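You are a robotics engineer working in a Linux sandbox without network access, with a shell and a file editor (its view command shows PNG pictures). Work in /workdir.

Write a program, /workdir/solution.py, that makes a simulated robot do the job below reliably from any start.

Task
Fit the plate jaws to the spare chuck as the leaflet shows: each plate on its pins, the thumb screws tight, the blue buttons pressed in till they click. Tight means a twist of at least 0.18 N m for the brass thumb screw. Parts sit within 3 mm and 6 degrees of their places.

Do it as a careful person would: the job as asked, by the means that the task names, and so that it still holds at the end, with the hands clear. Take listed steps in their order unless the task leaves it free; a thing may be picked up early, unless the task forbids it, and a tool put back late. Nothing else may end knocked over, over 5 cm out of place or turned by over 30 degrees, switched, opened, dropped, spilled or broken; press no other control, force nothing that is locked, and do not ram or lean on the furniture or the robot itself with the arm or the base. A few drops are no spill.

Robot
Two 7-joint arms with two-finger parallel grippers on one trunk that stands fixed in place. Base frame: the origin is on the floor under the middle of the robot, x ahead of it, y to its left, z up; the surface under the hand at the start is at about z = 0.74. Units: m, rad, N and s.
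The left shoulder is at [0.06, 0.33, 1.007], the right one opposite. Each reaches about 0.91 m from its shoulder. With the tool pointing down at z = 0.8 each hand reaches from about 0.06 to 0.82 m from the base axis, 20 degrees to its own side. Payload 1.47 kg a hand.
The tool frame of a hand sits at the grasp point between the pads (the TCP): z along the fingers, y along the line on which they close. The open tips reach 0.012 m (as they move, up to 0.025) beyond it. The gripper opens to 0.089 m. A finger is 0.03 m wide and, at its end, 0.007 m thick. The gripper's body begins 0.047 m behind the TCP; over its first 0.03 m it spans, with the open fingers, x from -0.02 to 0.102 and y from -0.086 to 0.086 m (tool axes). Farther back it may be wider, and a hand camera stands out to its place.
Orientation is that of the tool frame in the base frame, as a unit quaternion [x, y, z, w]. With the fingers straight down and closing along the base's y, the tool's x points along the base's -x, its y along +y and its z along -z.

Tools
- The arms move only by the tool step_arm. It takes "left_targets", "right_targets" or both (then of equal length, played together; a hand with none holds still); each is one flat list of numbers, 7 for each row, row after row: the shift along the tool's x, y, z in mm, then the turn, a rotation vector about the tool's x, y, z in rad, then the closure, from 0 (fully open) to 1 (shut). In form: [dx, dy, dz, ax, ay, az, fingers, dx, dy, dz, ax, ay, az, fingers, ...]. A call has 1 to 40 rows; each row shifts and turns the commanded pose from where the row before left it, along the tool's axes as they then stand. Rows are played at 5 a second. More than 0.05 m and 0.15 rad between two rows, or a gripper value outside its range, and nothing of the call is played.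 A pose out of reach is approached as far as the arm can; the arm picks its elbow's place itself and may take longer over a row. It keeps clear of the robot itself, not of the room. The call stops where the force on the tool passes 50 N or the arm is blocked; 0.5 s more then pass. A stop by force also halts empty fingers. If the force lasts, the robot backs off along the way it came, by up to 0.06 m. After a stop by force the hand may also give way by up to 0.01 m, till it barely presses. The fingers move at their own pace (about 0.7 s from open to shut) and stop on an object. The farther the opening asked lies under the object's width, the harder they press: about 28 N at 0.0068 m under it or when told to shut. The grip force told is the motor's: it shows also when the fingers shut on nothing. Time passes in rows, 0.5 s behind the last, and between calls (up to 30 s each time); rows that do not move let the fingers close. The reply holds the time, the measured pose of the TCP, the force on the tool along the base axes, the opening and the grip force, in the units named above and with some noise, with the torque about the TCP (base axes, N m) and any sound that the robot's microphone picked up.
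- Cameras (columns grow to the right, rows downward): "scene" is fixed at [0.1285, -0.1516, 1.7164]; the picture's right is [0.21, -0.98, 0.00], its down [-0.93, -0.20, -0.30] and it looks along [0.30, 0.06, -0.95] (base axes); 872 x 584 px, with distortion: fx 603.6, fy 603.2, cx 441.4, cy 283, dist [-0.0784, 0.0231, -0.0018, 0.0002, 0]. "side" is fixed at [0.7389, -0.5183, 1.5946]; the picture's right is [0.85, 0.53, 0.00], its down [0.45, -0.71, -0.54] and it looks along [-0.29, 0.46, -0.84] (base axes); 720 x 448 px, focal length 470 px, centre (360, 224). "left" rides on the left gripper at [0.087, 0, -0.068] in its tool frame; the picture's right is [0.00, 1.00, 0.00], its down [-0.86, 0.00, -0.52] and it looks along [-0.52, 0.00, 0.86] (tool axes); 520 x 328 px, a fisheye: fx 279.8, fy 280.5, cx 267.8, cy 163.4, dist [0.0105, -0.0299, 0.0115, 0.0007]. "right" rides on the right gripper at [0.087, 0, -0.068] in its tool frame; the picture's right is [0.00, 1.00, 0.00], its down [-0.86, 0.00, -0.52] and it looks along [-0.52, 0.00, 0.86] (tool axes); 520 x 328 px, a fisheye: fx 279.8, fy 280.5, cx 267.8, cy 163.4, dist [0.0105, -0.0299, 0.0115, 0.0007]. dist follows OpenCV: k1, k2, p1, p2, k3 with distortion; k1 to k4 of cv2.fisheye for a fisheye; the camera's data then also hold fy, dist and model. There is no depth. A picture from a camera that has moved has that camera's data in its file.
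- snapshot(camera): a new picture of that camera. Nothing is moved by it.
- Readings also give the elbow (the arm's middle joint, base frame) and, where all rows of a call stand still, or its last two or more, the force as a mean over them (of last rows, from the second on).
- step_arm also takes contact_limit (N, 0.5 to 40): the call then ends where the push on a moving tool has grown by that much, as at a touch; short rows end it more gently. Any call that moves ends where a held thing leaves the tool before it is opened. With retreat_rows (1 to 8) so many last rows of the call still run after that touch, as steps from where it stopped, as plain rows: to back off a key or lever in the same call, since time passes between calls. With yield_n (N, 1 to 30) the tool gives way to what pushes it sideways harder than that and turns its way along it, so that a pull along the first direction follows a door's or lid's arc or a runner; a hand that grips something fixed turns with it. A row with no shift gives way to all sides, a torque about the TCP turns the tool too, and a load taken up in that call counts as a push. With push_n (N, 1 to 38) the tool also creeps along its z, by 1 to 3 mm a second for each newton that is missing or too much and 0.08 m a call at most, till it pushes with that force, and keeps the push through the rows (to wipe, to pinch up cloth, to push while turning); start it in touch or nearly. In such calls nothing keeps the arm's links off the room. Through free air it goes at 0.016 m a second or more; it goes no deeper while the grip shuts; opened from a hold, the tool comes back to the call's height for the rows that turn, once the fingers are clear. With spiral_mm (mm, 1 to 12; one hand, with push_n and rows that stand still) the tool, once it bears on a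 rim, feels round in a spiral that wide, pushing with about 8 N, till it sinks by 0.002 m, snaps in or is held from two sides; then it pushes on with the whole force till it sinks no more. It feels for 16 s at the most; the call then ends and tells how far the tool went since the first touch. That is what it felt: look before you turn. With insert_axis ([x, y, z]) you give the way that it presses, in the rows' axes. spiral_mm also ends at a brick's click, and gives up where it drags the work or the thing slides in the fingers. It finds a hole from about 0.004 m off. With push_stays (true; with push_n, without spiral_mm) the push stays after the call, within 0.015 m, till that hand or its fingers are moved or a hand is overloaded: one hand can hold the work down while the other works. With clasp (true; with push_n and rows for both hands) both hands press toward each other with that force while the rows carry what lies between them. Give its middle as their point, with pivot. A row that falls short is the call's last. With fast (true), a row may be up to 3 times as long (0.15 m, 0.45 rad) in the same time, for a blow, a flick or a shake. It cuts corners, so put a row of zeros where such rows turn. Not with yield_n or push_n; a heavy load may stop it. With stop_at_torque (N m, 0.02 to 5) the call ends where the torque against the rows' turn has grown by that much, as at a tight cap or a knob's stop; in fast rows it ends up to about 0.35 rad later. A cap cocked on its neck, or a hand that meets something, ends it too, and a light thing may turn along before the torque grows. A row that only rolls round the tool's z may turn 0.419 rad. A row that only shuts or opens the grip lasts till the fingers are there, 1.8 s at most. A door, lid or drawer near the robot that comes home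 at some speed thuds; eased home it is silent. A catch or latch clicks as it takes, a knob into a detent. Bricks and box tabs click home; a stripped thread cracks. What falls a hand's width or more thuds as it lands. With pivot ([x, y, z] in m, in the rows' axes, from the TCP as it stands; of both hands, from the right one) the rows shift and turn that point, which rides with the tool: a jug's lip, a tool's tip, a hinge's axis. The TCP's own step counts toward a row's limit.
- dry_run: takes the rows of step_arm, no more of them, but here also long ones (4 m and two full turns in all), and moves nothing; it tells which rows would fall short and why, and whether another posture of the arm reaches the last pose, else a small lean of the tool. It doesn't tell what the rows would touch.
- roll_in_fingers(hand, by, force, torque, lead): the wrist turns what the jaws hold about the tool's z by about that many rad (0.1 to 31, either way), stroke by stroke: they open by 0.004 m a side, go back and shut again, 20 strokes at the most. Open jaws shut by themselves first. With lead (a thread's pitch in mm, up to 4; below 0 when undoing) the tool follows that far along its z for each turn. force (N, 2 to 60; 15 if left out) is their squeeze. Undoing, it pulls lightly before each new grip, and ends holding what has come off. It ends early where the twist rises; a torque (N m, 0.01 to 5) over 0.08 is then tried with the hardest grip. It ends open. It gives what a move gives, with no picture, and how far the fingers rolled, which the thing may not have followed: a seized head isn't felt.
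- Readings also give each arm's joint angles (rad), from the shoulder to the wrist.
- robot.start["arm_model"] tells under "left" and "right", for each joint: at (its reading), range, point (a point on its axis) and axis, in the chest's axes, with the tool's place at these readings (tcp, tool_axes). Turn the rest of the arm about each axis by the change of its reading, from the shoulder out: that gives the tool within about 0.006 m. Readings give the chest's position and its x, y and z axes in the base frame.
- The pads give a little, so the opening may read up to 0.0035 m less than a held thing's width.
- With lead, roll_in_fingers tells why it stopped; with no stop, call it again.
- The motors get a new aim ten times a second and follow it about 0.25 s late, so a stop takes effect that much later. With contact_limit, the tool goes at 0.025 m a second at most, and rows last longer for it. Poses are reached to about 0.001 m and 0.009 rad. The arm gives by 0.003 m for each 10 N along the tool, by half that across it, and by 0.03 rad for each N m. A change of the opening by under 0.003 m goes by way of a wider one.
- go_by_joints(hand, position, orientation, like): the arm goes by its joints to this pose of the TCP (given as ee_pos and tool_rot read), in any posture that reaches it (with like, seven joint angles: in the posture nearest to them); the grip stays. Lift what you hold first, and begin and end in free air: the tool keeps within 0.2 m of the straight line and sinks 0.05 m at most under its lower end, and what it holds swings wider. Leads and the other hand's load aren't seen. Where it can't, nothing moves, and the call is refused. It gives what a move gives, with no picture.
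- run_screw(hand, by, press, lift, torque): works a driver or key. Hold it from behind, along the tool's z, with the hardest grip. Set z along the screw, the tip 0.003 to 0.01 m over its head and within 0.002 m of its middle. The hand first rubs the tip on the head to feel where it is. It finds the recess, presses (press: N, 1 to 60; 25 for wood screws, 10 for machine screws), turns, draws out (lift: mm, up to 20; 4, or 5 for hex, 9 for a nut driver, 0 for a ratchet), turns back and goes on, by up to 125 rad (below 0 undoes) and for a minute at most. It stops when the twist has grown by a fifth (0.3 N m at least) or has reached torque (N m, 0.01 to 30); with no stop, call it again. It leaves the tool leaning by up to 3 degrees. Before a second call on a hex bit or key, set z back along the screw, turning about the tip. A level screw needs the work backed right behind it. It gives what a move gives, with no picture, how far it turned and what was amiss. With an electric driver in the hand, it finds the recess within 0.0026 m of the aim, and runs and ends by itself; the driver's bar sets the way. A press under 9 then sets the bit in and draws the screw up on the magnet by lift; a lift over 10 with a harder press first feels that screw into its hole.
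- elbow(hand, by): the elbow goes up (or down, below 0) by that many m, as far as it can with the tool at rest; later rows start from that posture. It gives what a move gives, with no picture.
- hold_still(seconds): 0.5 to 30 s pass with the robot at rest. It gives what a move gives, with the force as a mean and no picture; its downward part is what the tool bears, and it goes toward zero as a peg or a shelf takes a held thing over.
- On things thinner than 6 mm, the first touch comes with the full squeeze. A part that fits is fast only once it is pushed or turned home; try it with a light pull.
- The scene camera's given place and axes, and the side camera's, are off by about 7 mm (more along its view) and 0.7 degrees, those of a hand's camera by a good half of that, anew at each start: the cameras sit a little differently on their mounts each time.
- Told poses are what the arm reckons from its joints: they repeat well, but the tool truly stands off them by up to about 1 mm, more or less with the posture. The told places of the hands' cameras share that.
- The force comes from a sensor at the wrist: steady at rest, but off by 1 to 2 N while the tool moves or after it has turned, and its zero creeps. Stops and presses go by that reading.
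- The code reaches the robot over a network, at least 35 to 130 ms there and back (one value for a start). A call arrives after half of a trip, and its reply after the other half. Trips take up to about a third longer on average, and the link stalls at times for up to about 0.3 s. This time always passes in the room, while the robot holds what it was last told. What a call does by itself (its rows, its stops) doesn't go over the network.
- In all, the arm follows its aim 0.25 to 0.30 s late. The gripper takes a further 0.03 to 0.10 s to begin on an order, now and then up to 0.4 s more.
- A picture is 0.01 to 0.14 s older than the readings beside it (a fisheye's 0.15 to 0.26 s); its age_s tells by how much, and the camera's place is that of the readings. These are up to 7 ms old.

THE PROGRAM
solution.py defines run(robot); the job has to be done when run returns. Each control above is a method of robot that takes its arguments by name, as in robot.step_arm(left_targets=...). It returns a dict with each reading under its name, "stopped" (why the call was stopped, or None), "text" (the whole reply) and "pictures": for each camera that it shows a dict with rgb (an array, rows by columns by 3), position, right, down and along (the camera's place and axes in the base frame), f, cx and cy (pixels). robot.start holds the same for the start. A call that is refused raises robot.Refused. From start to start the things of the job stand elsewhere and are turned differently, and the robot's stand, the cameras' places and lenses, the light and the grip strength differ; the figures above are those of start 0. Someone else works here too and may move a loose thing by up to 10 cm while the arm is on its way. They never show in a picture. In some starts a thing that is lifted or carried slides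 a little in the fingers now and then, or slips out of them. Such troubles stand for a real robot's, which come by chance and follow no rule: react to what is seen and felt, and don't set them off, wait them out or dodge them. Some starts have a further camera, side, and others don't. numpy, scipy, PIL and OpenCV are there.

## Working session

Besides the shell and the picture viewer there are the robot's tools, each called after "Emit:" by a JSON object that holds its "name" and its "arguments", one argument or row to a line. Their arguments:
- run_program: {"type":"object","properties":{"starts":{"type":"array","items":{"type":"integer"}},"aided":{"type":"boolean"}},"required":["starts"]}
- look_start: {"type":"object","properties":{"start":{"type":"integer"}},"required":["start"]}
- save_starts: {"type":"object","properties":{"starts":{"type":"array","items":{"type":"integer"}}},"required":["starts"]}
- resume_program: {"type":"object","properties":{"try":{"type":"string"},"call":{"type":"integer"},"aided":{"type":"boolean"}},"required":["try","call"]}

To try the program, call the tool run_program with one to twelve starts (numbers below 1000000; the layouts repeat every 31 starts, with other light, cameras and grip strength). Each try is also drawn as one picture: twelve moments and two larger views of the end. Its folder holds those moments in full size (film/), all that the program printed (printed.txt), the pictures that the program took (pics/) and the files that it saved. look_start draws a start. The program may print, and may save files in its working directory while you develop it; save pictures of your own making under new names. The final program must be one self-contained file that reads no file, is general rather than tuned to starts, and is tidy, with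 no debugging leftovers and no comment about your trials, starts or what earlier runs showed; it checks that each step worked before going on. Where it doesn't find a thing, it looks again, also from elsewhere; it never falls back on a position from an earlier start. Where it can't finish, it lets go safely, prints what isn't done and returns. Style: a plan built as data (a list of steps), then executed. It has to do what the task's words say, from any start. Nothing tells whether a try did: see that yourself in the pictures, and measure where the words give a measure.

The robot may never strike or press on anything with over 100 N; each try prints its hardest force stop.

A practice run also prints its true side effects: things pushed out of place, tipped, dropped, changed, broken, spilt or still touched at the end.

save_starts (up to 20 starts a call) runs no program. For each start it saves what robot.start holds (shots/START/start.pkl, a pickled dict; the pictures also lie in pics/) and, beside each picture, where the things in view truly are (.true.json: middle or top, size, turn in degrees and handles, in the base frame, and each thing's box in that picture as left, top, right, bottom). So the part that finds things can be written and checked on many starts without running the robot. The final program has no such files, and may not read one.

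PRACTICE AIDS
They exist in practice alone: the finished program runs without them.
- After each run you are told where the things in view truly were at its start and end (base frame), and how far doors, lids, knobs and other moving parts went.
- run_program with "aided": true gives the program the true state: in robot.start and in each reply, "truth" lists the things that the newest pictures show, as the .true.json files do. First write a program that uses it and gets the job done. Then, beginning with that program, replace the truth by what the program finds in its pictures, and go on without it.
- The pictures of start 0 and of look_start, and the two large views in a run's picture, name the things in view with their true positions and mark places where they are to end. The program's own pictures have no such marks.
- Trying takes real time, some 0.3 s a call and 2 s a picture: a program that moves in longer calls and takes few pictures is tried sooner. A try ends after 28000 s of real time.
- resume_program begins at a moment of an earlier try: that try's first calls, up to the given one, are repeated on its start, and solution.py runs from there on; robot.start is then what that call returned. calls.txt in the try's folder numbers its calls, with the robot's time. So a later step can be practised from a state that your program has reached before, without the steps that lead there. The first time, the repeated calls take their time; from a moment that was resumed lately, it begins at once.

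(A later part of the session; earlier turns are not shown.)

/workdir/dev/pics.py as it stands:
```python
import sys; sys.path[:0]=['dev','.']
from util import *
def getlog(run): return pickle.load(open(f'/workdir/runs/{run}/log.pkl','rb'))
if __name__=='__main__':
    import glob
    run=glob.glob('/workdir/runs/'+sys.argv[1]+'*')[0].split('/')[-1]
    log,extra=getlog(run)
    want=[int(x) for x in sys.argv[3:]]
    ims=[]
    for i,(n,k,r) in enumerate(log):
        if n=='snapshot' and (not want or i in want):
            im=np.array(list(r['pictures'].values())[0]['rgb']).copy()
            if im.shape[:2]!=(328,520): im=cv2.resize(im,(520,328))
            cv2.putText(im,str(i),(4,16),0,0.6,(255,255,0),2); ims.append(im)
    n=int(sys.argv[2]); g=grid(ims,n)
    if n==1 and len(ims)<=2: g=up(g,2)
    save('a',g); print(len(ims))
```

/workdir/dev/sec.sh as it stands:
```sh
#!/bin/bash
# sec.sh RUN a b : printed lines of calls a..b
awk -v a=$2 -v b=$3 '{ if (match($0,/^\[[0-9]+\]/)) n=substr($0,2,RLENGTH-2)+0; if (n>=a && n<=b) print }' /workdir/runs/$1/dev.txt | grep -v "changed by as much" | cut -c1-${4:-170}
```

```bash
cd /workdir && cat > dev/brief.sh <<'E'
#!/bin/bash
# brief.sh RUN a b : the main lines only
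/workdir/dev/sec.sh $1 $2 $3 ${4:-150} | grep -v "straighten\|    feel\|confirm .. ok\|plate off\|grasp gap\|   chuck \[\|in hand share\|row [0-9]* .*grown\|^ *gone\|stock:\|stopped at a touch\|push on the tool"
E
chmod +x dev/brief.sh; dev/brief.sh 036_start5 105 400 | head -90
```

```text
[108]        HEARD thud
[110] DROPPED 5 far (6, 0, 18) [107.  -0.  17.] t180 y174.0 | [  0. -67.  77.] t1 y-90.0 | [ 0. 69. 77.] t1 y90.0
[110]     true [107.  -0.  17.] t180 y174.0 | [  0. -67.  77.] t1 y-90.0 | [ 0. 69. 77.] t1 y90.0
[110] TROUBLE set a plate on the pins of the far jaw: test drop t 183
[115]   inspect True
        new bu[145.6  70.1  21.2] lean 81 h -153
        new bu[148.  -14.2  21.2] lean 89 h 51
        plate [107.  -1.  22.] tilt 0 yaw 174
[121] OK look again t 204
[121]   make_room [107.  -1.  22.] tilt 0 yaw 174 t 204
[121]   carry th[129.4 -73.9  40. ] lean 0 h -180 | right w26 risk 7.8 bend 0 x -0 d 5.5 yaw 15 tilt 0 roll 0 -> th[ 118.4 -220.    51.7] lean 0 h -18
[134]     true [107.  -0.  17.] t180 y174.0 | [  0. -67.  77.] t1 y-90.0 | [ 0. 69. 77.] t1 y90.0
[134]   make_room [107.  -1.  22.] tilt 0 yaw 174 t 230
[134]   drag [array([-22.,  81.]), array([-24.,  89.])]
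        new bu[143.3  90.5  20.3] lean 80 h -156
        plate [88. 76. 21.] tilt 0 yaw 174
[148]     true [89. 78. 17.] t180 y174.0 | [  0. -67.  77.] t1 y-90.0 | [ 0. 69. 77.] t1 y90.0
[148]   take plate left [88. 76. 21.] tilt 0 yaw 174 offset -30 tilt 20 yaw -96 t 269.7
[152]     plate None
[152] TROUBLE set a plate on the pins of the far jaw: the plate is no longer where it was t 275
[156]   inspect True
        plate [87. 46. 21.] tilt 0 yaw 174
[164] OK look again t 296
[164]   make_room [87. 46. 21.] tilt 0 yaw 174 t 296
[164]   carry bu[143.3  90.5  20.3] lean 80 h -156 | left w20 risk 26.4 bend -80 x 12 d 5.5 yaw 23 tilt 0 roll 0 -> bu[-110.  -161.    35.6] lean 90 h
        new bu[-110.7 -160.7   34.2] lean 84 h 0
        plate [87. 46. 21.] tilt 0 yaw 174
[179]     true [88. 48. 17.] t180 y174.0 | [  0. -67.  77.] t2 y-90.0 | [ 0. 69. 77.] t1 y90.0
[179]   make_room [87. 46. 21.] tilt 0 yaw 174 t 335
[179]   drag [array([ 7., 27.]), array([ 0., 36.])]
        plate [95. 68. 22.] tilt 0 yaw 174
[190]     true [97. 70. 17.] t180 y174.0 | [  0. -67.  77.] t2 y-90.0 | [ 0. 69. 77.] t2 y90.0
[190]   make_room [95. 68. 22.] tilt 0 yaw 174 t 360
[190]   drag [array([-6., 10.]), array([-8.,  8.]), array([-14.,  14.])]
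        plate [92. 72. 21.] tilt 0 yaw 173
[203]     true [93. 74. 17.] t180 y173.0 | [  0. -67.  77.] t2 y-90.0 | [ 0. 69. 77.] t2 y90.0
[203]   take plate left [92. 72. 21.] tilt 0 yaw 173 offset -30 tilt 20 yaw -97 t 386.0
[210]       row 4 (left hand): the held thing left the tool 
[212]     FLIPPED
[212]   rest_plate  t 400
[214]     true [89. 72. 17.] t180 y176.0 | [  0. -67.  77.] t2 y-90.0 | [ 0. 69. 77.] t2 y90.0
[214] TROUBLE set a plate on the pins of the far jaw: the thing has slipped out of the fingers t 407
        plate [87. 70. 24.] tilt 0 yaw 176
[232] OK look again t 436
[232]   make_room [87. 70. 24.] tilt 0 yaw 176 t 436
[232]   drag [array([ 3., 12.]), array([ 0., 12.]), array([12.,  0.])]
        plate [92. 74. 21.] tilt 0 yaw 176
[243]     true [93. 76. 17.] t180 y176.0 | [  0. -67.  77.] t2 y-90.0 | [ 0. 69. 77.] t2 y90.0
[243]   take plate left [92. 74. 21.] tilt 0 yaw 176 offset -30 tilt 20 yaw -94 t 457.5
[248]       row 4 (left hand): the held thing left the tool 
[250]     FLIPPED
[250]   rest_plate  t 469
[252]     true [84. 73. 17.] t180 y-177.0 | [  0. -67.  77.] t2 y-90.0 | [ 0. 69. 77.] t3 y90.0
[252] TROUBLE set a plate on the pins of the far jaw: the thing has slipped out of the fingers t 476
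        plate [80. 73. 25.] tilt 0 yaw -176
[261] OK look again t 491
[261]   make_room [80. 73. 25.] tilt 0 yaw -176 t 491
[261]   drag [array([35., -9.])]
        plate [117.  59.  20.] tilt 0 yaw -173
[272]     true [119.  61.  17.] t180 y-174.0 | [  0. -67.  77.] t3 y-90.0 | [ 0. 69. 77.] t3 y90.0
[272]   take plate left [117.  59.  20.] tilt 0 yaw -173 offset -30 tilt 40 yaw -83 t 517.0
[275] TROUBLE set a plate on the pins of the far jaw: the hand met something on its way down t 524
[281]   inspect True
        plate [118.  59.  22.] tilt 0 yaw -174
[287] OK look again t 546
[287]   make_room [118.  59.  22.] tilt 0 yaw -174 t 546
[287]   drag []
[287]   take plate left [-1. 67. 82.] tilt 0 yaw 90 offset 0 tilt 0 yaw -180 t 546.0
[292]   rest_plate  t 558
[296]     true [119.  61.  17.] t180 y-174.0 | [  0. -67.  77.] t3 y-90.0
[296]     true [119.  61.  17.] t180 y-174.0 | [  0. -67.  77.] t3 y-90.0
[296] TROUBLE set a plate on the pins of the far jaw: the left plate had to come off again to make room t 570
[300]   inspect True
[300] OK look again t 574
[300]   make_room [118.  59.  22.] tilt 0 yaw -174 t 574
[300]   drag [array([-10.,   6.]), array([-12.,   3.]), array([-12.,   0.])]
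        plate [113.  60.  22.] tilt 0 yaw -175
[311]     true [113.  63.  17.] t180 y-174.0 | [  0. -67.  77.] t3 y-90.0
[311]   take plate left [113.  60.  22.] tilt 0 yaw -175 offset -10 tilt 0 yaw -85 t 596.1
[316]     FLIPPED
[316]   turn_over  t 605
[328]     true [ -4. 186. 109.] t71 y160.0 | [  0. -67.  77.] t3 y-90.0
[328]   seat_plate  t 640
[341]     true [ 0. 69. 77.] t1 y91.0 | [  0. -67.  77.] t3 y-90.0
[341] OK set a plate on the pins of the left jaw t 657
[341]   take plate left [ 86. 236.  30.] tilt 0 yaw -90 offset 0 tilt 0 yaw 0 t 657.4
[346]   seat_plate  t 666
[359]     true [ 0. 69. 77.] t1 y90.0 | [68.  1. 77.] t1 y0.0 | [  0. -67.  77.] t3 y-90.0
[359] OK set a plate on the pins of the far jaw t 683
[359]   take plate left [-59. 144.  31.] tilt 0 yaw -90 offset 0 tilt 40 yaw -0 t 683.1
```

```bash
cd /workdir && dev/sec.sh 036_start5 148 153; dev/sec.sh 036_start5 203 214;  dev/sec.sh 036_start5 272 276; dev/brief.sh 036_start5 359 385; echo; dev/brief.sh 036_start15 100 215 | grep -v "true"; python dev/pics.py 036_start5 3 146 152 205 274 313 321
```

```text
[148]   stock: 3 views, 2 plates, 4 screws, 8 buttons, 1.0s
        new bu[143.3  90.5  20.3] lean 80 h -156
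        gone bu[145.6  70.1  21.2] lean 81 h -153
        plate [88. 76. 21.] tilt 0 yaw 174
[148]     true [89. 78. 17.] t180 y174.0 | [  0. -67.  77.] t1 y-90.0 | [ 0. 69. 77.] t1 y90.0
[148]   take plate left [88. 76. 21.] tilt 0 yaw 174 offset -30 tilt 20 yaw -96 t 269.7
[150]       straighten left 0.6 -> 0.0  3.9s
[152]     plate None
[152] TROUBLE set a plate on the pins of the far jaw: the plate is no longer where it was t 275
[203]   stock: 3 views, 2 plates, 4 screws, 8 buttons, 0.7s
        plate [92. 72. 21.] tilt 0 yaw 173
[203]     true [93. 74. 17.] t180 y173.0 | [  0. -67.  77.] t2 y-90.0 | [ 0. 69. 77.] t2 y90.0
[203]   take plate left [92. 72. 21.] tilt 0 yaw 173 offset -30 tilt 20 yaw -97 t 386.0
[205]       straighten left 0.6 -> 0.0  3.6s
[207]     plate off [-0.38 -1.37  0.2 ] [-0.   -0.    0.01]
[208]     feel 5N left 1.4 F [-0.   0.1  0.1] gap 64.0
[209]     grasp gap 52.5 force 19.1 stray 0.1
[210]       row 4 (left hand): the held thing left the tool 
[210]     feel 10N left 0.8 F [-0.   0.  -0.1] gap 0.0
[211]     feel 10N left 0.4 F [-0.1 -0.2 -0.1] gap 0.0
[212]     feel 10N left 0.8 F [0.3 0.  0.3] gap 0.0
[212]     FLIPPED
[212]   rest_plate  t 400
[214]     feel 4N left 2.4 F [-0.1  0.1  0.5] gap 0.0
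[214]     true [89. 72. 17.] t180 y176.0 | [  0. -67.  77.] t2 y-90.0 | [ 0. 69. 77.] t2 y90.0
[214] TROUBLE set a plate on the pins of the far jaw: the thing has slipped out of the fingers t 407
[272]   stock: 3 views, 2 plates, 4 screws, 8 buttons, 0.9s
        plate [117.  59.  20.] tilt 0 yaw -173
[272]     true [119.  61.  17.] t180 y-174.0 | [  0. -67.  77.] t3 y-90.0 | [ 0. 69. 77.] t3 y90.0
[272]   take plate left [117.  59.  20.] tilt 0 yaw -173 offset -30 tilt 40 yaw -83 t 517.0
[274]     plate off [-2.14 -1.39  0.98] [ 0.   -0.   -0.08]
[275]     feel 5N left 7.6 F [-0.4  0.5  0.9] gap 64.0
[275]     grasp gap 64.0 force 0.1 stray 0.7
[275] TROUBLE set a plate on the pins of the far jaw: the hand met something on its way down t 524
[359]     true [ 0. 69. 77.] t1 y90.0 | [68.  1. 77.] t1 y0.0 | [  0. -67.  77.] t3 y-90.0
[359] OK set a plate on the pins of the far jaw t 683
[359]   take plate left [-59. 144.  31.] tilt 0 yaw -90 offset 0 tilt 40 yaw -0 t 683.1
[364]   rest_plate  t 695
[368]     true [ 0. 69. 77.] t2 y90.0 | [68.  1. 77.] t1 y0.0 | [  0. -67.  77.] t4 y-90.0
[368]   take plate left [-62. 145.  30.] tilt 0 yaw -90 offset -10 tilt 20 yaw 0 t 704.1
[373]   rest_plate  t 713
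[377]     true [ 0. 69. 77.] t2 y90.0 | [68.  1. 77.] t1 y0.0 | [  0. -67.  77.] t4 y-90.0
[377]   take plate left [-62. 145.  30.] tilt 0 yaw -90 offset -10 tilt 20 yaw 0 t 719.5
[382]   rest_plate  t 727

[101] DROPPED 15 left (8, 0, 18) [  1. -68.  77.] t1 y-90.0 | [  3. 103.  21.] t172 y-88.0
[101] TROUBLE set a plate on the pins of the left jaw: test drop t 175
[106]   inspect True
        plate [  3. 101.  26.] tilt 7 yaw -88
[114] OK look again t 199
[114]   make_room [  3. 101.  26.] tilt 7 yaw -88 t 199
[114]   drag [array([-66.,  18.]), array([-68.,   0.]), array([-66.,  38.])]
        plate [-38. 109.  28.] tilt 12 yaw -83
[129]   take plate left [-38. 109.  28.] tilt 12 yaw -83 offset -20 tilt 20 yaw 7 t 229.8
[139]     FLIPPED
[139]   rest_plate  t 249
[139] TROUBLE set a plate on the pins of the left jaw: no rest is free for the plate t 249
[147]   inspect True
        plate [-37. 110.  27.] tilt 11 yaw -83
[153] OK look again t 271
[153]   take plate left [-37. 110.  27.] tilt 11 yaw -83 offset -10 tilt 20 yaw 7 t 271.1
[163]     FLIPPED
[163]   rest_plate  t 290
[163] TROUBLE set a plate on the pins of the left jaw: no rest is free for the plate t 290
[171]   inspect True
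        plate [-37. 109.  28.] tilt 11 yaw -83
[177] OK look again t 312
[177]   take plate left [-37. 109.  28.] tilt 11 yaw -83 offset -20 tilt 20 yaw 7 t 311.7
[184]     plate None
[184] TROUBLE set a plate on the pins of the left jaw: the plate is no longer where it was t 324
[188]   inspect True
        plate [ 8. 96. 21.] tilt 0 yaw -41
[194] OK look again t 340
[194]   take plate left [ 8. 96. 21.] tilt 0 yaw -41 offset 10 tilt 0 yaw 49 t 340.3
[203]     FLIPPED
[203]   turn_over  t 357
[215]   seat_plate  t 389
4
```

View /workdir/v/a.png

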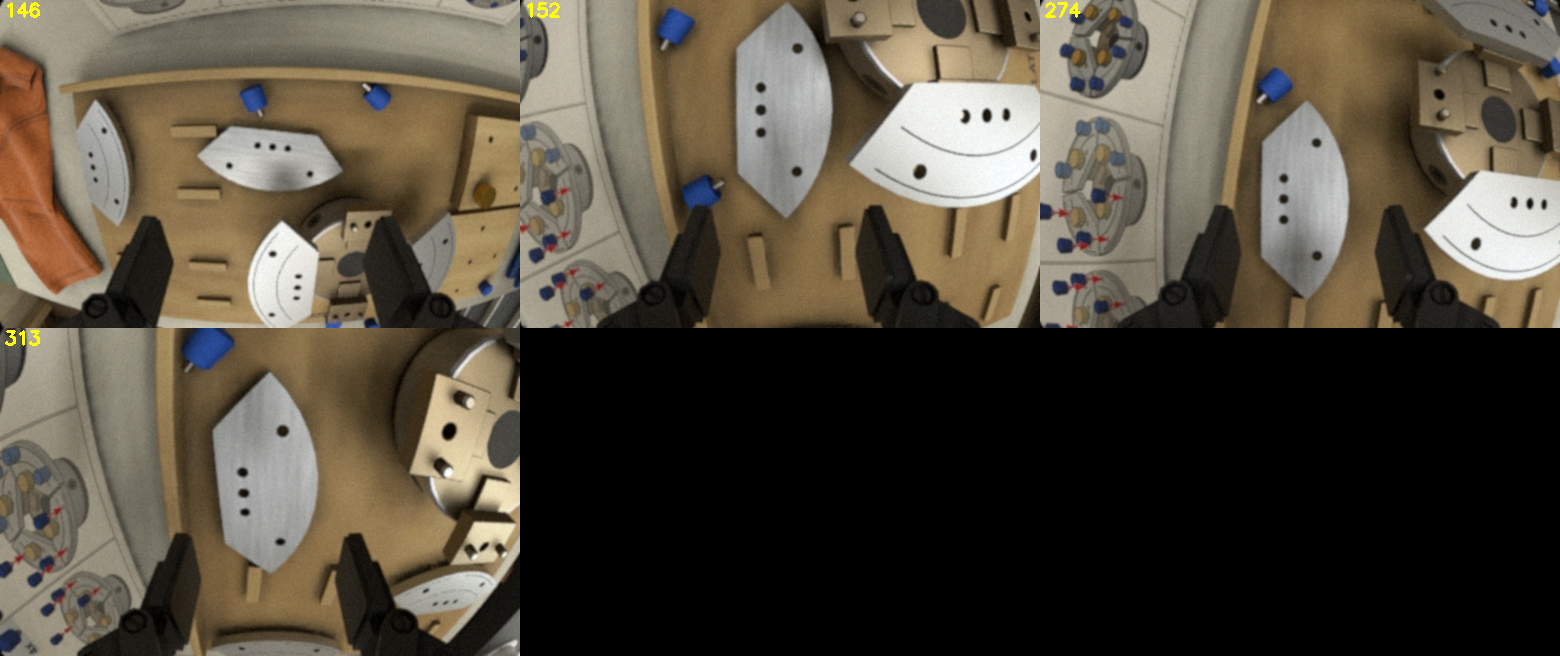

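```bash
cd /workdir && wc -l src/*.py && cat src/a_head.py src/b_view.py
```

```text
   247 src/a_head.py
   200 src/b_view.py
   256 src/c_arm.py
   149 src/d_terrain.py
   206 src/e_parts.py
    83 src/f_plates.py
   272 src/g_grips.py
   231 src/h_bench.py
   503 src/i_skills.py
    63 src/j_plan.py
  2210 total
"""Fit the plate jaws to the spare chuck: four plates, four thumb screws, eight buttons.

Lengths are in metres and angles in radians. Places are given in the board frame: its origin
is on the table where the chuck first stands, x points to the leaflet, y to the plates' side, z up.
"""
from collections.abc import Callable
from contextlib import suppress
from dataclasses import dataclass, replace
from functools import cache, partial
from itertools import product, repeat

import cv2
import numpy as np
from scipy.ndimage import map_coordinates
from scipy.optimize import least_squares
from scipy.spatial import cKDTree
from scipy.spatial.transform import Rotation

MM = 0.001
DEG = np.pi / 180
UP = np.array([0.0, 0.0, 1.0])


class Trouble(Exception):
    """A step did not work out; it may be tried again."""


# ---------------------------------------------------------------- poses

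def turn(vector):
    """Rotation matrix of a rotation vector."""
    return cv2.Rodrigues(np.asarray(vector, float))[0]


def turn_vector(R):
    return Rotation.from_matrix(R).as_rotvec()


def pose(p=(0, 0, 0), R=np.eye(3)):
    T = np.eye(4)
    T[:3, :3], T[:3, 3] = R, p
    return T


def inverse(T):
    return pose(-T[:3, :3].T @ T[:3, 3], T[:3, :3].T)


def apply(T, points):
    return np.asarray(points) @ T[:3, :3].T + T[:3, 3]


def shifted(T, by):
    T = T.copy()
    T[..., :3, 3] += by
    return T


def unit(v):
    return v / (np.linalg.norm(v, axis=-1, keepdims=True) + 1e-12)


def wrap(angle):
    return (angle + np.pi) % (2 * np.pi) - np.pi


def angle_between(a, b):
    return float(np.arccos(np.clip(np.dot(a, b), -1, 1)))


def ramp(value, zero, one):
    return np.clip((value - zero) / (one - zero), 0, 1)


def circle(count):
    angles = np.linspace(0, 2 * np.pi, count, endpoint=False)
    return np.c_[np.cos(angles), np.sin(angles)]


def across(axis):
    """Two unit vectors square to an axis and to each other."""
    first = unit(np.cross(axis, np.eye(3)[np.abs(axis).argmin(axis=-1)]))
    return np.stack([first, np.cross(axis, first)], axis=-2)


def hand_turn(yaw, tilt=0.0):
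    """Fingers down with the camera towards yaw; a tilt above zero raises the camera."""
    c, s = np.cos(tilt), np.sin(tilt)
    return turn(yaw * UP) @ np.array([[c, 0, s], [0, -1, 0], [s, 0, -c]])


def hand_yaw(R):
    return np.arctan2(R[..., 0, 1], -R[..., 1, 1])


def upright(T):
    return pose(T[:3, 3], hand_turn(hand_yaw(T)))


# ---------------------------------------------------------------- the kit's dimensions

TABLE_HEIGHT = 0.74
BOARD_TOP = 12 * MM
JAW_TOP = 71.8 * MM
JAW_RADIUS = 54 * MM
PIN_HEIGHT = 7 * MM
PLATE_THICKNESS = 10 * MM
PLATE_WIDTH = 55 * MM
PLATE_TOP = JAW_TOP + PLATE_THICKNESS

# Holes as x, y, z, radius.
BUTTON_RACK = np.array([[x, y, 24.6, 3.65] for x, y in product((-99.6, -47.6, 4.4), (-239.1, -187.1, -135.1))
                        if (x, y) != (4.4, -239.1)]) * MM
SCREW_RACK = np.array([[x, y, 33.9, 3.65] for x, y in product((60.4, 118.4), (-220, -150))]) * MM
JAW_HOLES = np.array([[JAW_RADIUS * c, JAW_RADIUS * s, JAW_TOP, 3.25 * MM]
                      for c, s in ((1, 0), (0, 1), (-1, 0), (0, -1))])
RACK_HOLES = np.vstack([BUTTON_RACK, SCREW_RACK])
KIT_HOLES = np.vstack([RACK_HOLES, JAW_HOLES])
JAWS = {"right": -90 * DEG, "left": 90 * DEG, "far": 0.0, "near": 180 * DEG}

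# A plate's frame: origin on its top face at the screw hole, x towards its round edge.
PLATE_HOLES = np.array([[0, 0, 0, 3.08], [0, -13, 0, 2.88], [0, 13, 0, 2.88],
                        [21, -36, 0, 3.08], [21, 36, 0, 3.08]]) * MM
PLATE_MIDDLE = 13.5 * MM
PLATE_GROOVES = (71.5 * MM, 90.5 * MM)
PLATE_OUTLINE = np.array([*([95 * np.cos(a) - 54, 95 * np.sin(a), 0] for a in np.linspace(-43.6, 43.6, 19) * DEG),
                          *np.linspace([14.8, 65.5, 0], [-14, 38, 0], 5, endpoint=False)[1:],
                          *np.linspace([-14, 38, 0], [-14, -38, 0], 10, endpoint=False),
                          *np.linspace([-14, -38, 0], [14.8, -65.5, 0], 5, endpoint=False)]) * MM
PLATE_BODY = np.vstack([PLATE_OUTLINE, PLATE_OUTLINE - PLATE_THICKNESS * UP])
# The poses in which a plate can lie on a pair of wooden rests.
PLATE_RESTS = np.array([pose(np.array([x, y, 30]) * MM, turn(yaw * DEG * UP)) @ pose([-PLATE_MIDDLE, 0, 0])
                        for x, y, yaw in product((-62, 86), (145, 238), (-90, 90))])

# The board, its lip, its racks and its rests as x from, x to, y from, y to, top.
BLOCKS = np.array([[-138.5, 169, -280, 280, 12], [161, 169, -280, 280, 34],
                   [-123, 27.5, -262.5, -112, 24.6], [39.5, 141, -245.5, -125, 33.9],
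                   *([x - 5, x + 5, y - 20.5, y + 20.5, 20] for x, y in product((-92, -32, 56, 116), (145, 238)))]) * MM
JAW_OUTLINE = np.array([[x, y, 0] for x, y in product((-54, 12), (-19, 19))]) * MM
CHUCK_RADIUS, CHUCK_TOP = 52 * MM, 62 * MM
TABLE_EDGE = -183 * MM
LEAFLET_HEIGHT, LEAFLET_WIDTH, LEAFLET_LEAN = 265 * MM, 425 * MM, 0.58


@dataclass(frozen=True)
class Kind:
    """A screw or a button: its head comes first, then the thinner sections down to its tip.

    A section is (from, to, radius at from, radius at to), along the axis from the head's middle.
    Its knurls and rounded corners make the head look smaller than it is; looks is that section.
    """
    name: str
    count: int
    sections: tuple
    looks: tuple

    @property
    def radius(self):
        return self.sections[0][2]

    @property
    def shoulder(self):
        return self.sections[-1][0]

    @property
    def tip(self):
        return self.sections[-1][1]


def in_mm(*lengths):
    return tuple(length * MM for length in lengths)


SCREW = Kind("thumb screw", 4, (in_mm(-6, 6, 13, 13), in_mm(6, 11, 6.5, 6.5), in_mm(11, 28, 2.75, 2.75)),
             in_mm(-5.8, 5.8, 12.5, 12.5))
BUTTON = Kind("button", 8, (in_mm(-9, 9, 10, 8.75), in_mm(9, 17, 2.7, 2.7)), in_mm(-8.7, 8.6, 10, 8.65))


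@dataclass(eq=False)
class Part:
    """A screw or button: the middle of its head, and its axis from there to its tip."""
    kind: Kind
    centre: np.ndarray
    axis: np.ndarray

    def at(self, along):
        return self.centre + along * self.axis

    def moved(self, T):
        return Part(self.kind, apply(T, self.centre), T[:3, :3] @ self.axis)

    def slices(self, count=3):
        """Rings of points on the surface: for each section, so many rings."""
        ring = circle(16) @ across(self.axis)
        return np.array([[self.at(t) + r * ring for t, r in zip(np.linspace(t0, t1, count), np.linspace(r0, r1, count))]
                         for t0, t1, r0, r1 in self.kind.sections])

    @property
    def lean(self):
        return angle_between(self.axis, -UP)


@dataclass(frozen=True)
class Socket:
    """A hole of the plate on a jaw: the first takes a screw, the last two take buttons."""
    jaw: str
    index: int

    @property
    def kind(self):
        return BUTTON if self.index else SCREW


def seat_of(chuck, jaw):
    """Pose of a plate that sits on this jaw."""
    R = turn(JAWS[jaw] * UP)
    return chuck @ pose(R @ [JAW_RADIUS, 0, PLATE_TOP], R)


def holes_of(T, holes=PLATE_HOLES):
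    return np.c_[apply(T, holes[:, :3]), holes[:, 3]]


def standing(kind, hole, depth):
    """A part that stands with its tip this deep in a hole."""
    return Part(kind, hole[:3] + (kind.tip - depth) * UP, -UP)


# ---------------------------------------------------------------- the hand's dimensions

FULL_GAP = 88.8 * MM
PAD_HALF_WIDTH = 15 * MM
# A finger's outline: distance behind its tip, half its width, its thickness out from the pad's face.
FINGER = np.array([[0, 15.4, 7], [8, 15.4, 7], [14, 16, 13], [34, 16, 13], [42, 20, 20], [57, 20, 35], [80, 20, 50]]) * MM


def tip_reach(gap):
    """How far the finger tips reach beyond the TCP at this opening."""
    return np.sqrt((55 * MM) ** 2 - (gap / 2 - 8.9 * MM) ** 2) - 30.4 * MM


def finger_rings(gap):
    """The corners of the cross sections of the finger on the tool's +y side."""
    return np.array([[[x, gap / 2 + y, tip_reach(gap) - back] for x, y in ((-w, 0), (w, 0), (w, out), (-w, out))]
                     for back, w, out in FINGER])


# ---------------------------------------------------------------- pictures

class View:
    """A picture of a hand's fisheye camera, with the poses of the camera and of the tool."""

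    def __init__(self, picture, camera, tool):
        self.rgb = np.asarray(picture["rgb"])
        self.gray = self.rgb.astype(np.float32).mean(axis=2)
        self.focal = np.array([picture["f"], picture["fy"]])
        self.centre = np.array([picture["cx"], picture["cy"]])
        self.dist = np.asarray(picture["dist"], float)
        self.camera, self.tool = camera, tool
        self.gap, self.wood = FULL_GAP, np.zeros(2)
        self.cache = {}

    @property
    def eye(self):
        return self.camera[:3, 3]

    def spread(self, angle):
        t, k = np.minimum(angle * angle, 2.5), self.dist
        return 1 + t * (k[0] + t * (k[1] + t * (k[2] + t * k[3])))

    def project(self, points, camera=None):
        camera = self.camera if camera is None else camera
        q = (np.asarray(points) - camera[:3, 3]) @ camera[:3, :3]
        r = np.hypot(q[..., 0], q[..., 1]) + 1e-12
        angle = np.arctan2(r, q[..., 2])
        return q[..., :2] * (angle * self.spread(angle) / r)[..., None] * self.focal + self.centre

    def ray(self, pixels):
        xy = (np.asarray(pixels, float) - self.centre) / self.focal
        r = np.hypot(xy[..., 0], xy[..., 1]) + 1e-12
        angle = r
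        for _ in range(6):
            angle = r / self.spread(angle)
        q = np.concatenate([xy * (np.sin(angle) / r)[..., None], np.cos(angle)[..., None]], axis=-1)
        return q @ self.camera[:3, :3].T

    def hit(self, pixels, height):
        """Where the pixels' rays meet the level plane at this height."""
        ray = self.ray(pixels)
        return self.eye + ray * ((height - self.eye[2]) / np.minimum(ray[..., 2], -1e-3))[..., None]

    def inside(self, pixels, border=3):
        rows, columns = self.gray.shape
        return np.all((pixels > border) & (pixels < [columns - 1 - border, rows - 1 - border]), axis=-1)

    def shift(self, by):
        self.camera, self.tool = shifted(self.camera, by), shifted(self.tool, by)

    def hues(self):
        """How much yellower and how much redder than the kit's wood each pixel is."""
        if "hues" not in self.cache:
            log = np.log(cv2.GaussianBlur(self.rgb.astype(np.float32), (0, 0), 0.6) + 6)
            self.cache["hues"] = np.stack([log[..., 1] - log[..., 2], log[..., 0] - log[..., 1]], axis=-1)
        return np.moveaxis(self.cache["hues"] - self.wood.astype(np.float32), -1, 0)

    def tint(self, kind):
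        """From 0 to 1: how much each pixel has the colour of this kind of part."""
        if kind not in self.cache:
            yellow, red = self.hues()
            if kind is SCREW:
                self.cache[kind] = ramp(yellow, 0.12, 0.42) * ramp(red - 0.2 * yellow, 0.35, 0.2)
            else:
                self.cache[kind] = ramp(yellow, -0.5, -0.85) * ramp(np.abs(red - 0.7 * yellow), 0.55, 0.35)
        return self.cache[kind]

    def votes(self, kind, places):
        """From 0 to 1: how much each place shows a lone patch of this kind's colour and size."""
        pixels = self.project(places)
        size = kind.radius * self.focal[0] / np.linalg.norm(places - self.eye, axis=1)
        sums = cv2.integral(self.tint(kind))

        def box(half):
            ends = [np.clip(np.round(pixels + 0.5 + sign * half[:, None]), 0, self.gray.shape[::-1]).astype(int)
                    for sign in (-1, 1)]
            (x0, y0), (x1, y1) = ends[0].T, ends[1].T
            return np.array([sums[y1, x1] + sums[y0, x0] - sums[y0, x1] - sums[y1, x0], (x1 - x0) * (y1 - y0) + 1e-3])

        inner, outer = box(0.75 * size), box(1.8 * size) - box(1.2 * size)
        return np.clip(inner[0] / inner[1] - 1.5 * outer[0] / (outer[1] + 1), 0, 1) * self.inside(pixels)

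    def fingers(self):
        """Mask of the pixels that the hand's own fingers cover."""
        if "fingers" not in self.cache:
            mask = np.zeros(self.gray.shape, np.uint8)
            for side in (-1, 1):
                rings = finger_rings(self.gap) * [1, side, 1]
                for pair in zip(rings, rings[1:]):
                    pixels = self.project(apply(self.tool, np.vstack(pair)))
                    cv2.fillConvexPoly(mask, cv2.convexHull(np.round(pixels).astype(np.int32)), 1)
            self.cache["fingers"] = cv2.dilate(mask, np.ones((5, 5), np.uint8)).astype(np.float32)
        return self.cache["fingers"]

    def dots(self):
        """Pixels of small dark round spots."""
        if "dots" not in self.cache:
            gray = cv2.GaussianBlur(self.gray, (0, 0), 0.6)
            ground = cv2.morphologyEx(gray, cv2.MORPH_CLOSE, cv2.getStructuringElement(cv2.MORPH_ELLIPSE, (23, 23)))
            depth = (ground - gray) / (ground + 8)
            found = []
            for level in (0.5, 0.3):
                _, _, stats, centres = cv2.connectedComponentsWithStats((depth > level).astype(np.uint8))
                for (_, _, w, h, area), centre in zip(stats[1:], centres[1:]):
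                    if (4 <= area <= 400 and max(w, h) <= 2.6 * min(w, h) and area >= 0.55 * w * h
                            and all(np.hypot(*(centre - other)) > 3 for other in found)):
                        found.append(centre)
            self.cache["dots"] = np.array(found).reshape(-1, 2)
        return self.cache["dots"]

    def rim(self, centre, radius, R=np.eye(3), reach=1.6 * MM):
        """Pixel of the middle of a hole's rim near this place, or None if no clean rim shows."""
        ring = circle(24)
        terms = np.c_[ring, np.ones(len(ring))]
        radii = radius + np.linspace(-reach, reach, 33)
        for _ in range(3):
            pixels = self.project(centre + (ring @ R[:, :2].T)[:, None] * radii[:, None])
            if not self.inside(pixels, 1).all():
                return None
            gray = sample(self.gray, pixels)
            slope = cv2.GaussianBlur(np.gradient(gray, axis=1), (0, 0), 1.5, sigmaY=0.01)
            near = np.abs(np.arange(len(radii)) - slope.argmax(axis=1)[:, None]) < 9
            weight = np.clip(slope - 0.5 * slope.max(axis=1, keepdims=True), 0, None) * near
            edge = (weight * radii).sum(axis=1) / (weight.sum(axis=1) + 1e-9)
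            trust = np.ones(len(ring))
            for _ in range(4):
                fit = np.linalg.lstsq(terms * trust[:, None], edge * trust, rcond=None)[0]
                miss = terms @ fit - edge
                trust = 1 / np.sqrt(1 + (miss / (0.15 * MM)) ** 2)
            centre = centre + R[:, :2] @ fit[:2]
        pixel_size = np.linalg.norm(centre - self.eye) / self.focal[0]
        clean = (np.quantile(np.abs(miss), 0.7) < 0.12 * MM + 0.2 * pixel_size
                 and -0.4 * MM - 0.6 * pixel_size < fit[2] - radius < 0.4 * MM + 0.3 * pixel_size
                 and np.median(gray[:, 2] / (gray[:, -1] + 1)) < 0.85)
        return self.project(centre) if clean else None

    def match(self, holes, within, R=np.eye(3)):
        """The holes that show within this distance of their places, and their pixels."""
        kept, pixels = [], []
        for index, hole in enumerate(holes):
            centre, sight = hole[:3], hole[:3] - self.eye
            if -np.dot(unit(sight), R[:, 2]) < 0.45 or not self.inside(self.project(centre)):
                continue
            starts = [centre]
            if len(self.dots()):
                rays = self.ray(self.dots())
                places = self.eye + rays * (sight @ R[:, 2] / np.minimum(rays @ R[:, 2], -1e-3))[:, None]
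                nearest = places[np.linalg.norm(places - centre, axis=1).argmin()]
                if np.linalg.norm(nearest - centre) < within:
                    starts.insert(0, nearest)
            for start in starts:
                pixel = self.rim(start, hole[3], R)
                if pixel is not None and np.linalg.norm(np.cross(self.ray(pixel), sight)) < within:
                    kept.append(index)
                    pixels.append(pixel)
                    break
        return np.array(kept, int), np.array(pixels).reshape(-1, 2)


def sample(image, pixels):
    return map_coordinates(image, [pixels[..., 1], pixels[..., 0]], order=1, mode="nearest")


def nudge(x):
    """The small pose change given by a shift in mm and a rotation vector in mrad."""
    return pose(x[:3] * MM, turn(x[3:6] * 0.001))


def level_nudge(x):
    return pose([x[0] * MM, x[1] * MM, 0], turn(x[2] * 0.01 * UP))


def find_pattern(view, holes, turned, moved):
    """Match holes to a picture's dots: how many agree, and the level shift and turn that make them agree."""
    best = (0, None)
    if len(view.dots()) < 4:
        return best
    levels, level = np.unique(holes[:, 2], return_inverse=True)
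    seen = np.array([view.hit(view.dots(), z)[:, :2] for z in levels])[level]
    for yaw in sorted(np.arange(-turned, turned + 1, 2) * DEG, key=abs):
        votes = seen - (holes[:, :3] @ turn(yaw * UP).T)[:, None, :2]
        tries = votes.reshape(-1, 2)
        tries = tries[np.abs(tries).max(axis=1) < moved]
        misses = np.transpose([cKDTree(own).query(tries)[0] for own in votes])
        scores = np.clip(1.3 - misses / (8 * MM), 0, 1).sum(axis=1)
        if len(tries) and scores.max() > best[0] + 0.05:
            best = (scores.max(), pose([*tries[scores.argmax()], 0], turn(yaw * UP)))
    return best


def wood_hues(view):
    """The hues at places of the board that show in a picture."""
    places = np.array([[x, y, BOARD_TOP] for x, y in product(np.arange(-0.12, 0.15, 0.01), np.arange(-0.25, 0.11, 0.01))
                       if np.hypot(x, y) > 0.09])
    pixels = view.project(places)
    pixels = pixels[view.inside(pixels) & (sample(view.fingers(), pixels) == 0) & (sample(view.gray, pixels) < 200)]
    return np.array([sample(hue, pixels) for hue in view.hues()])
```

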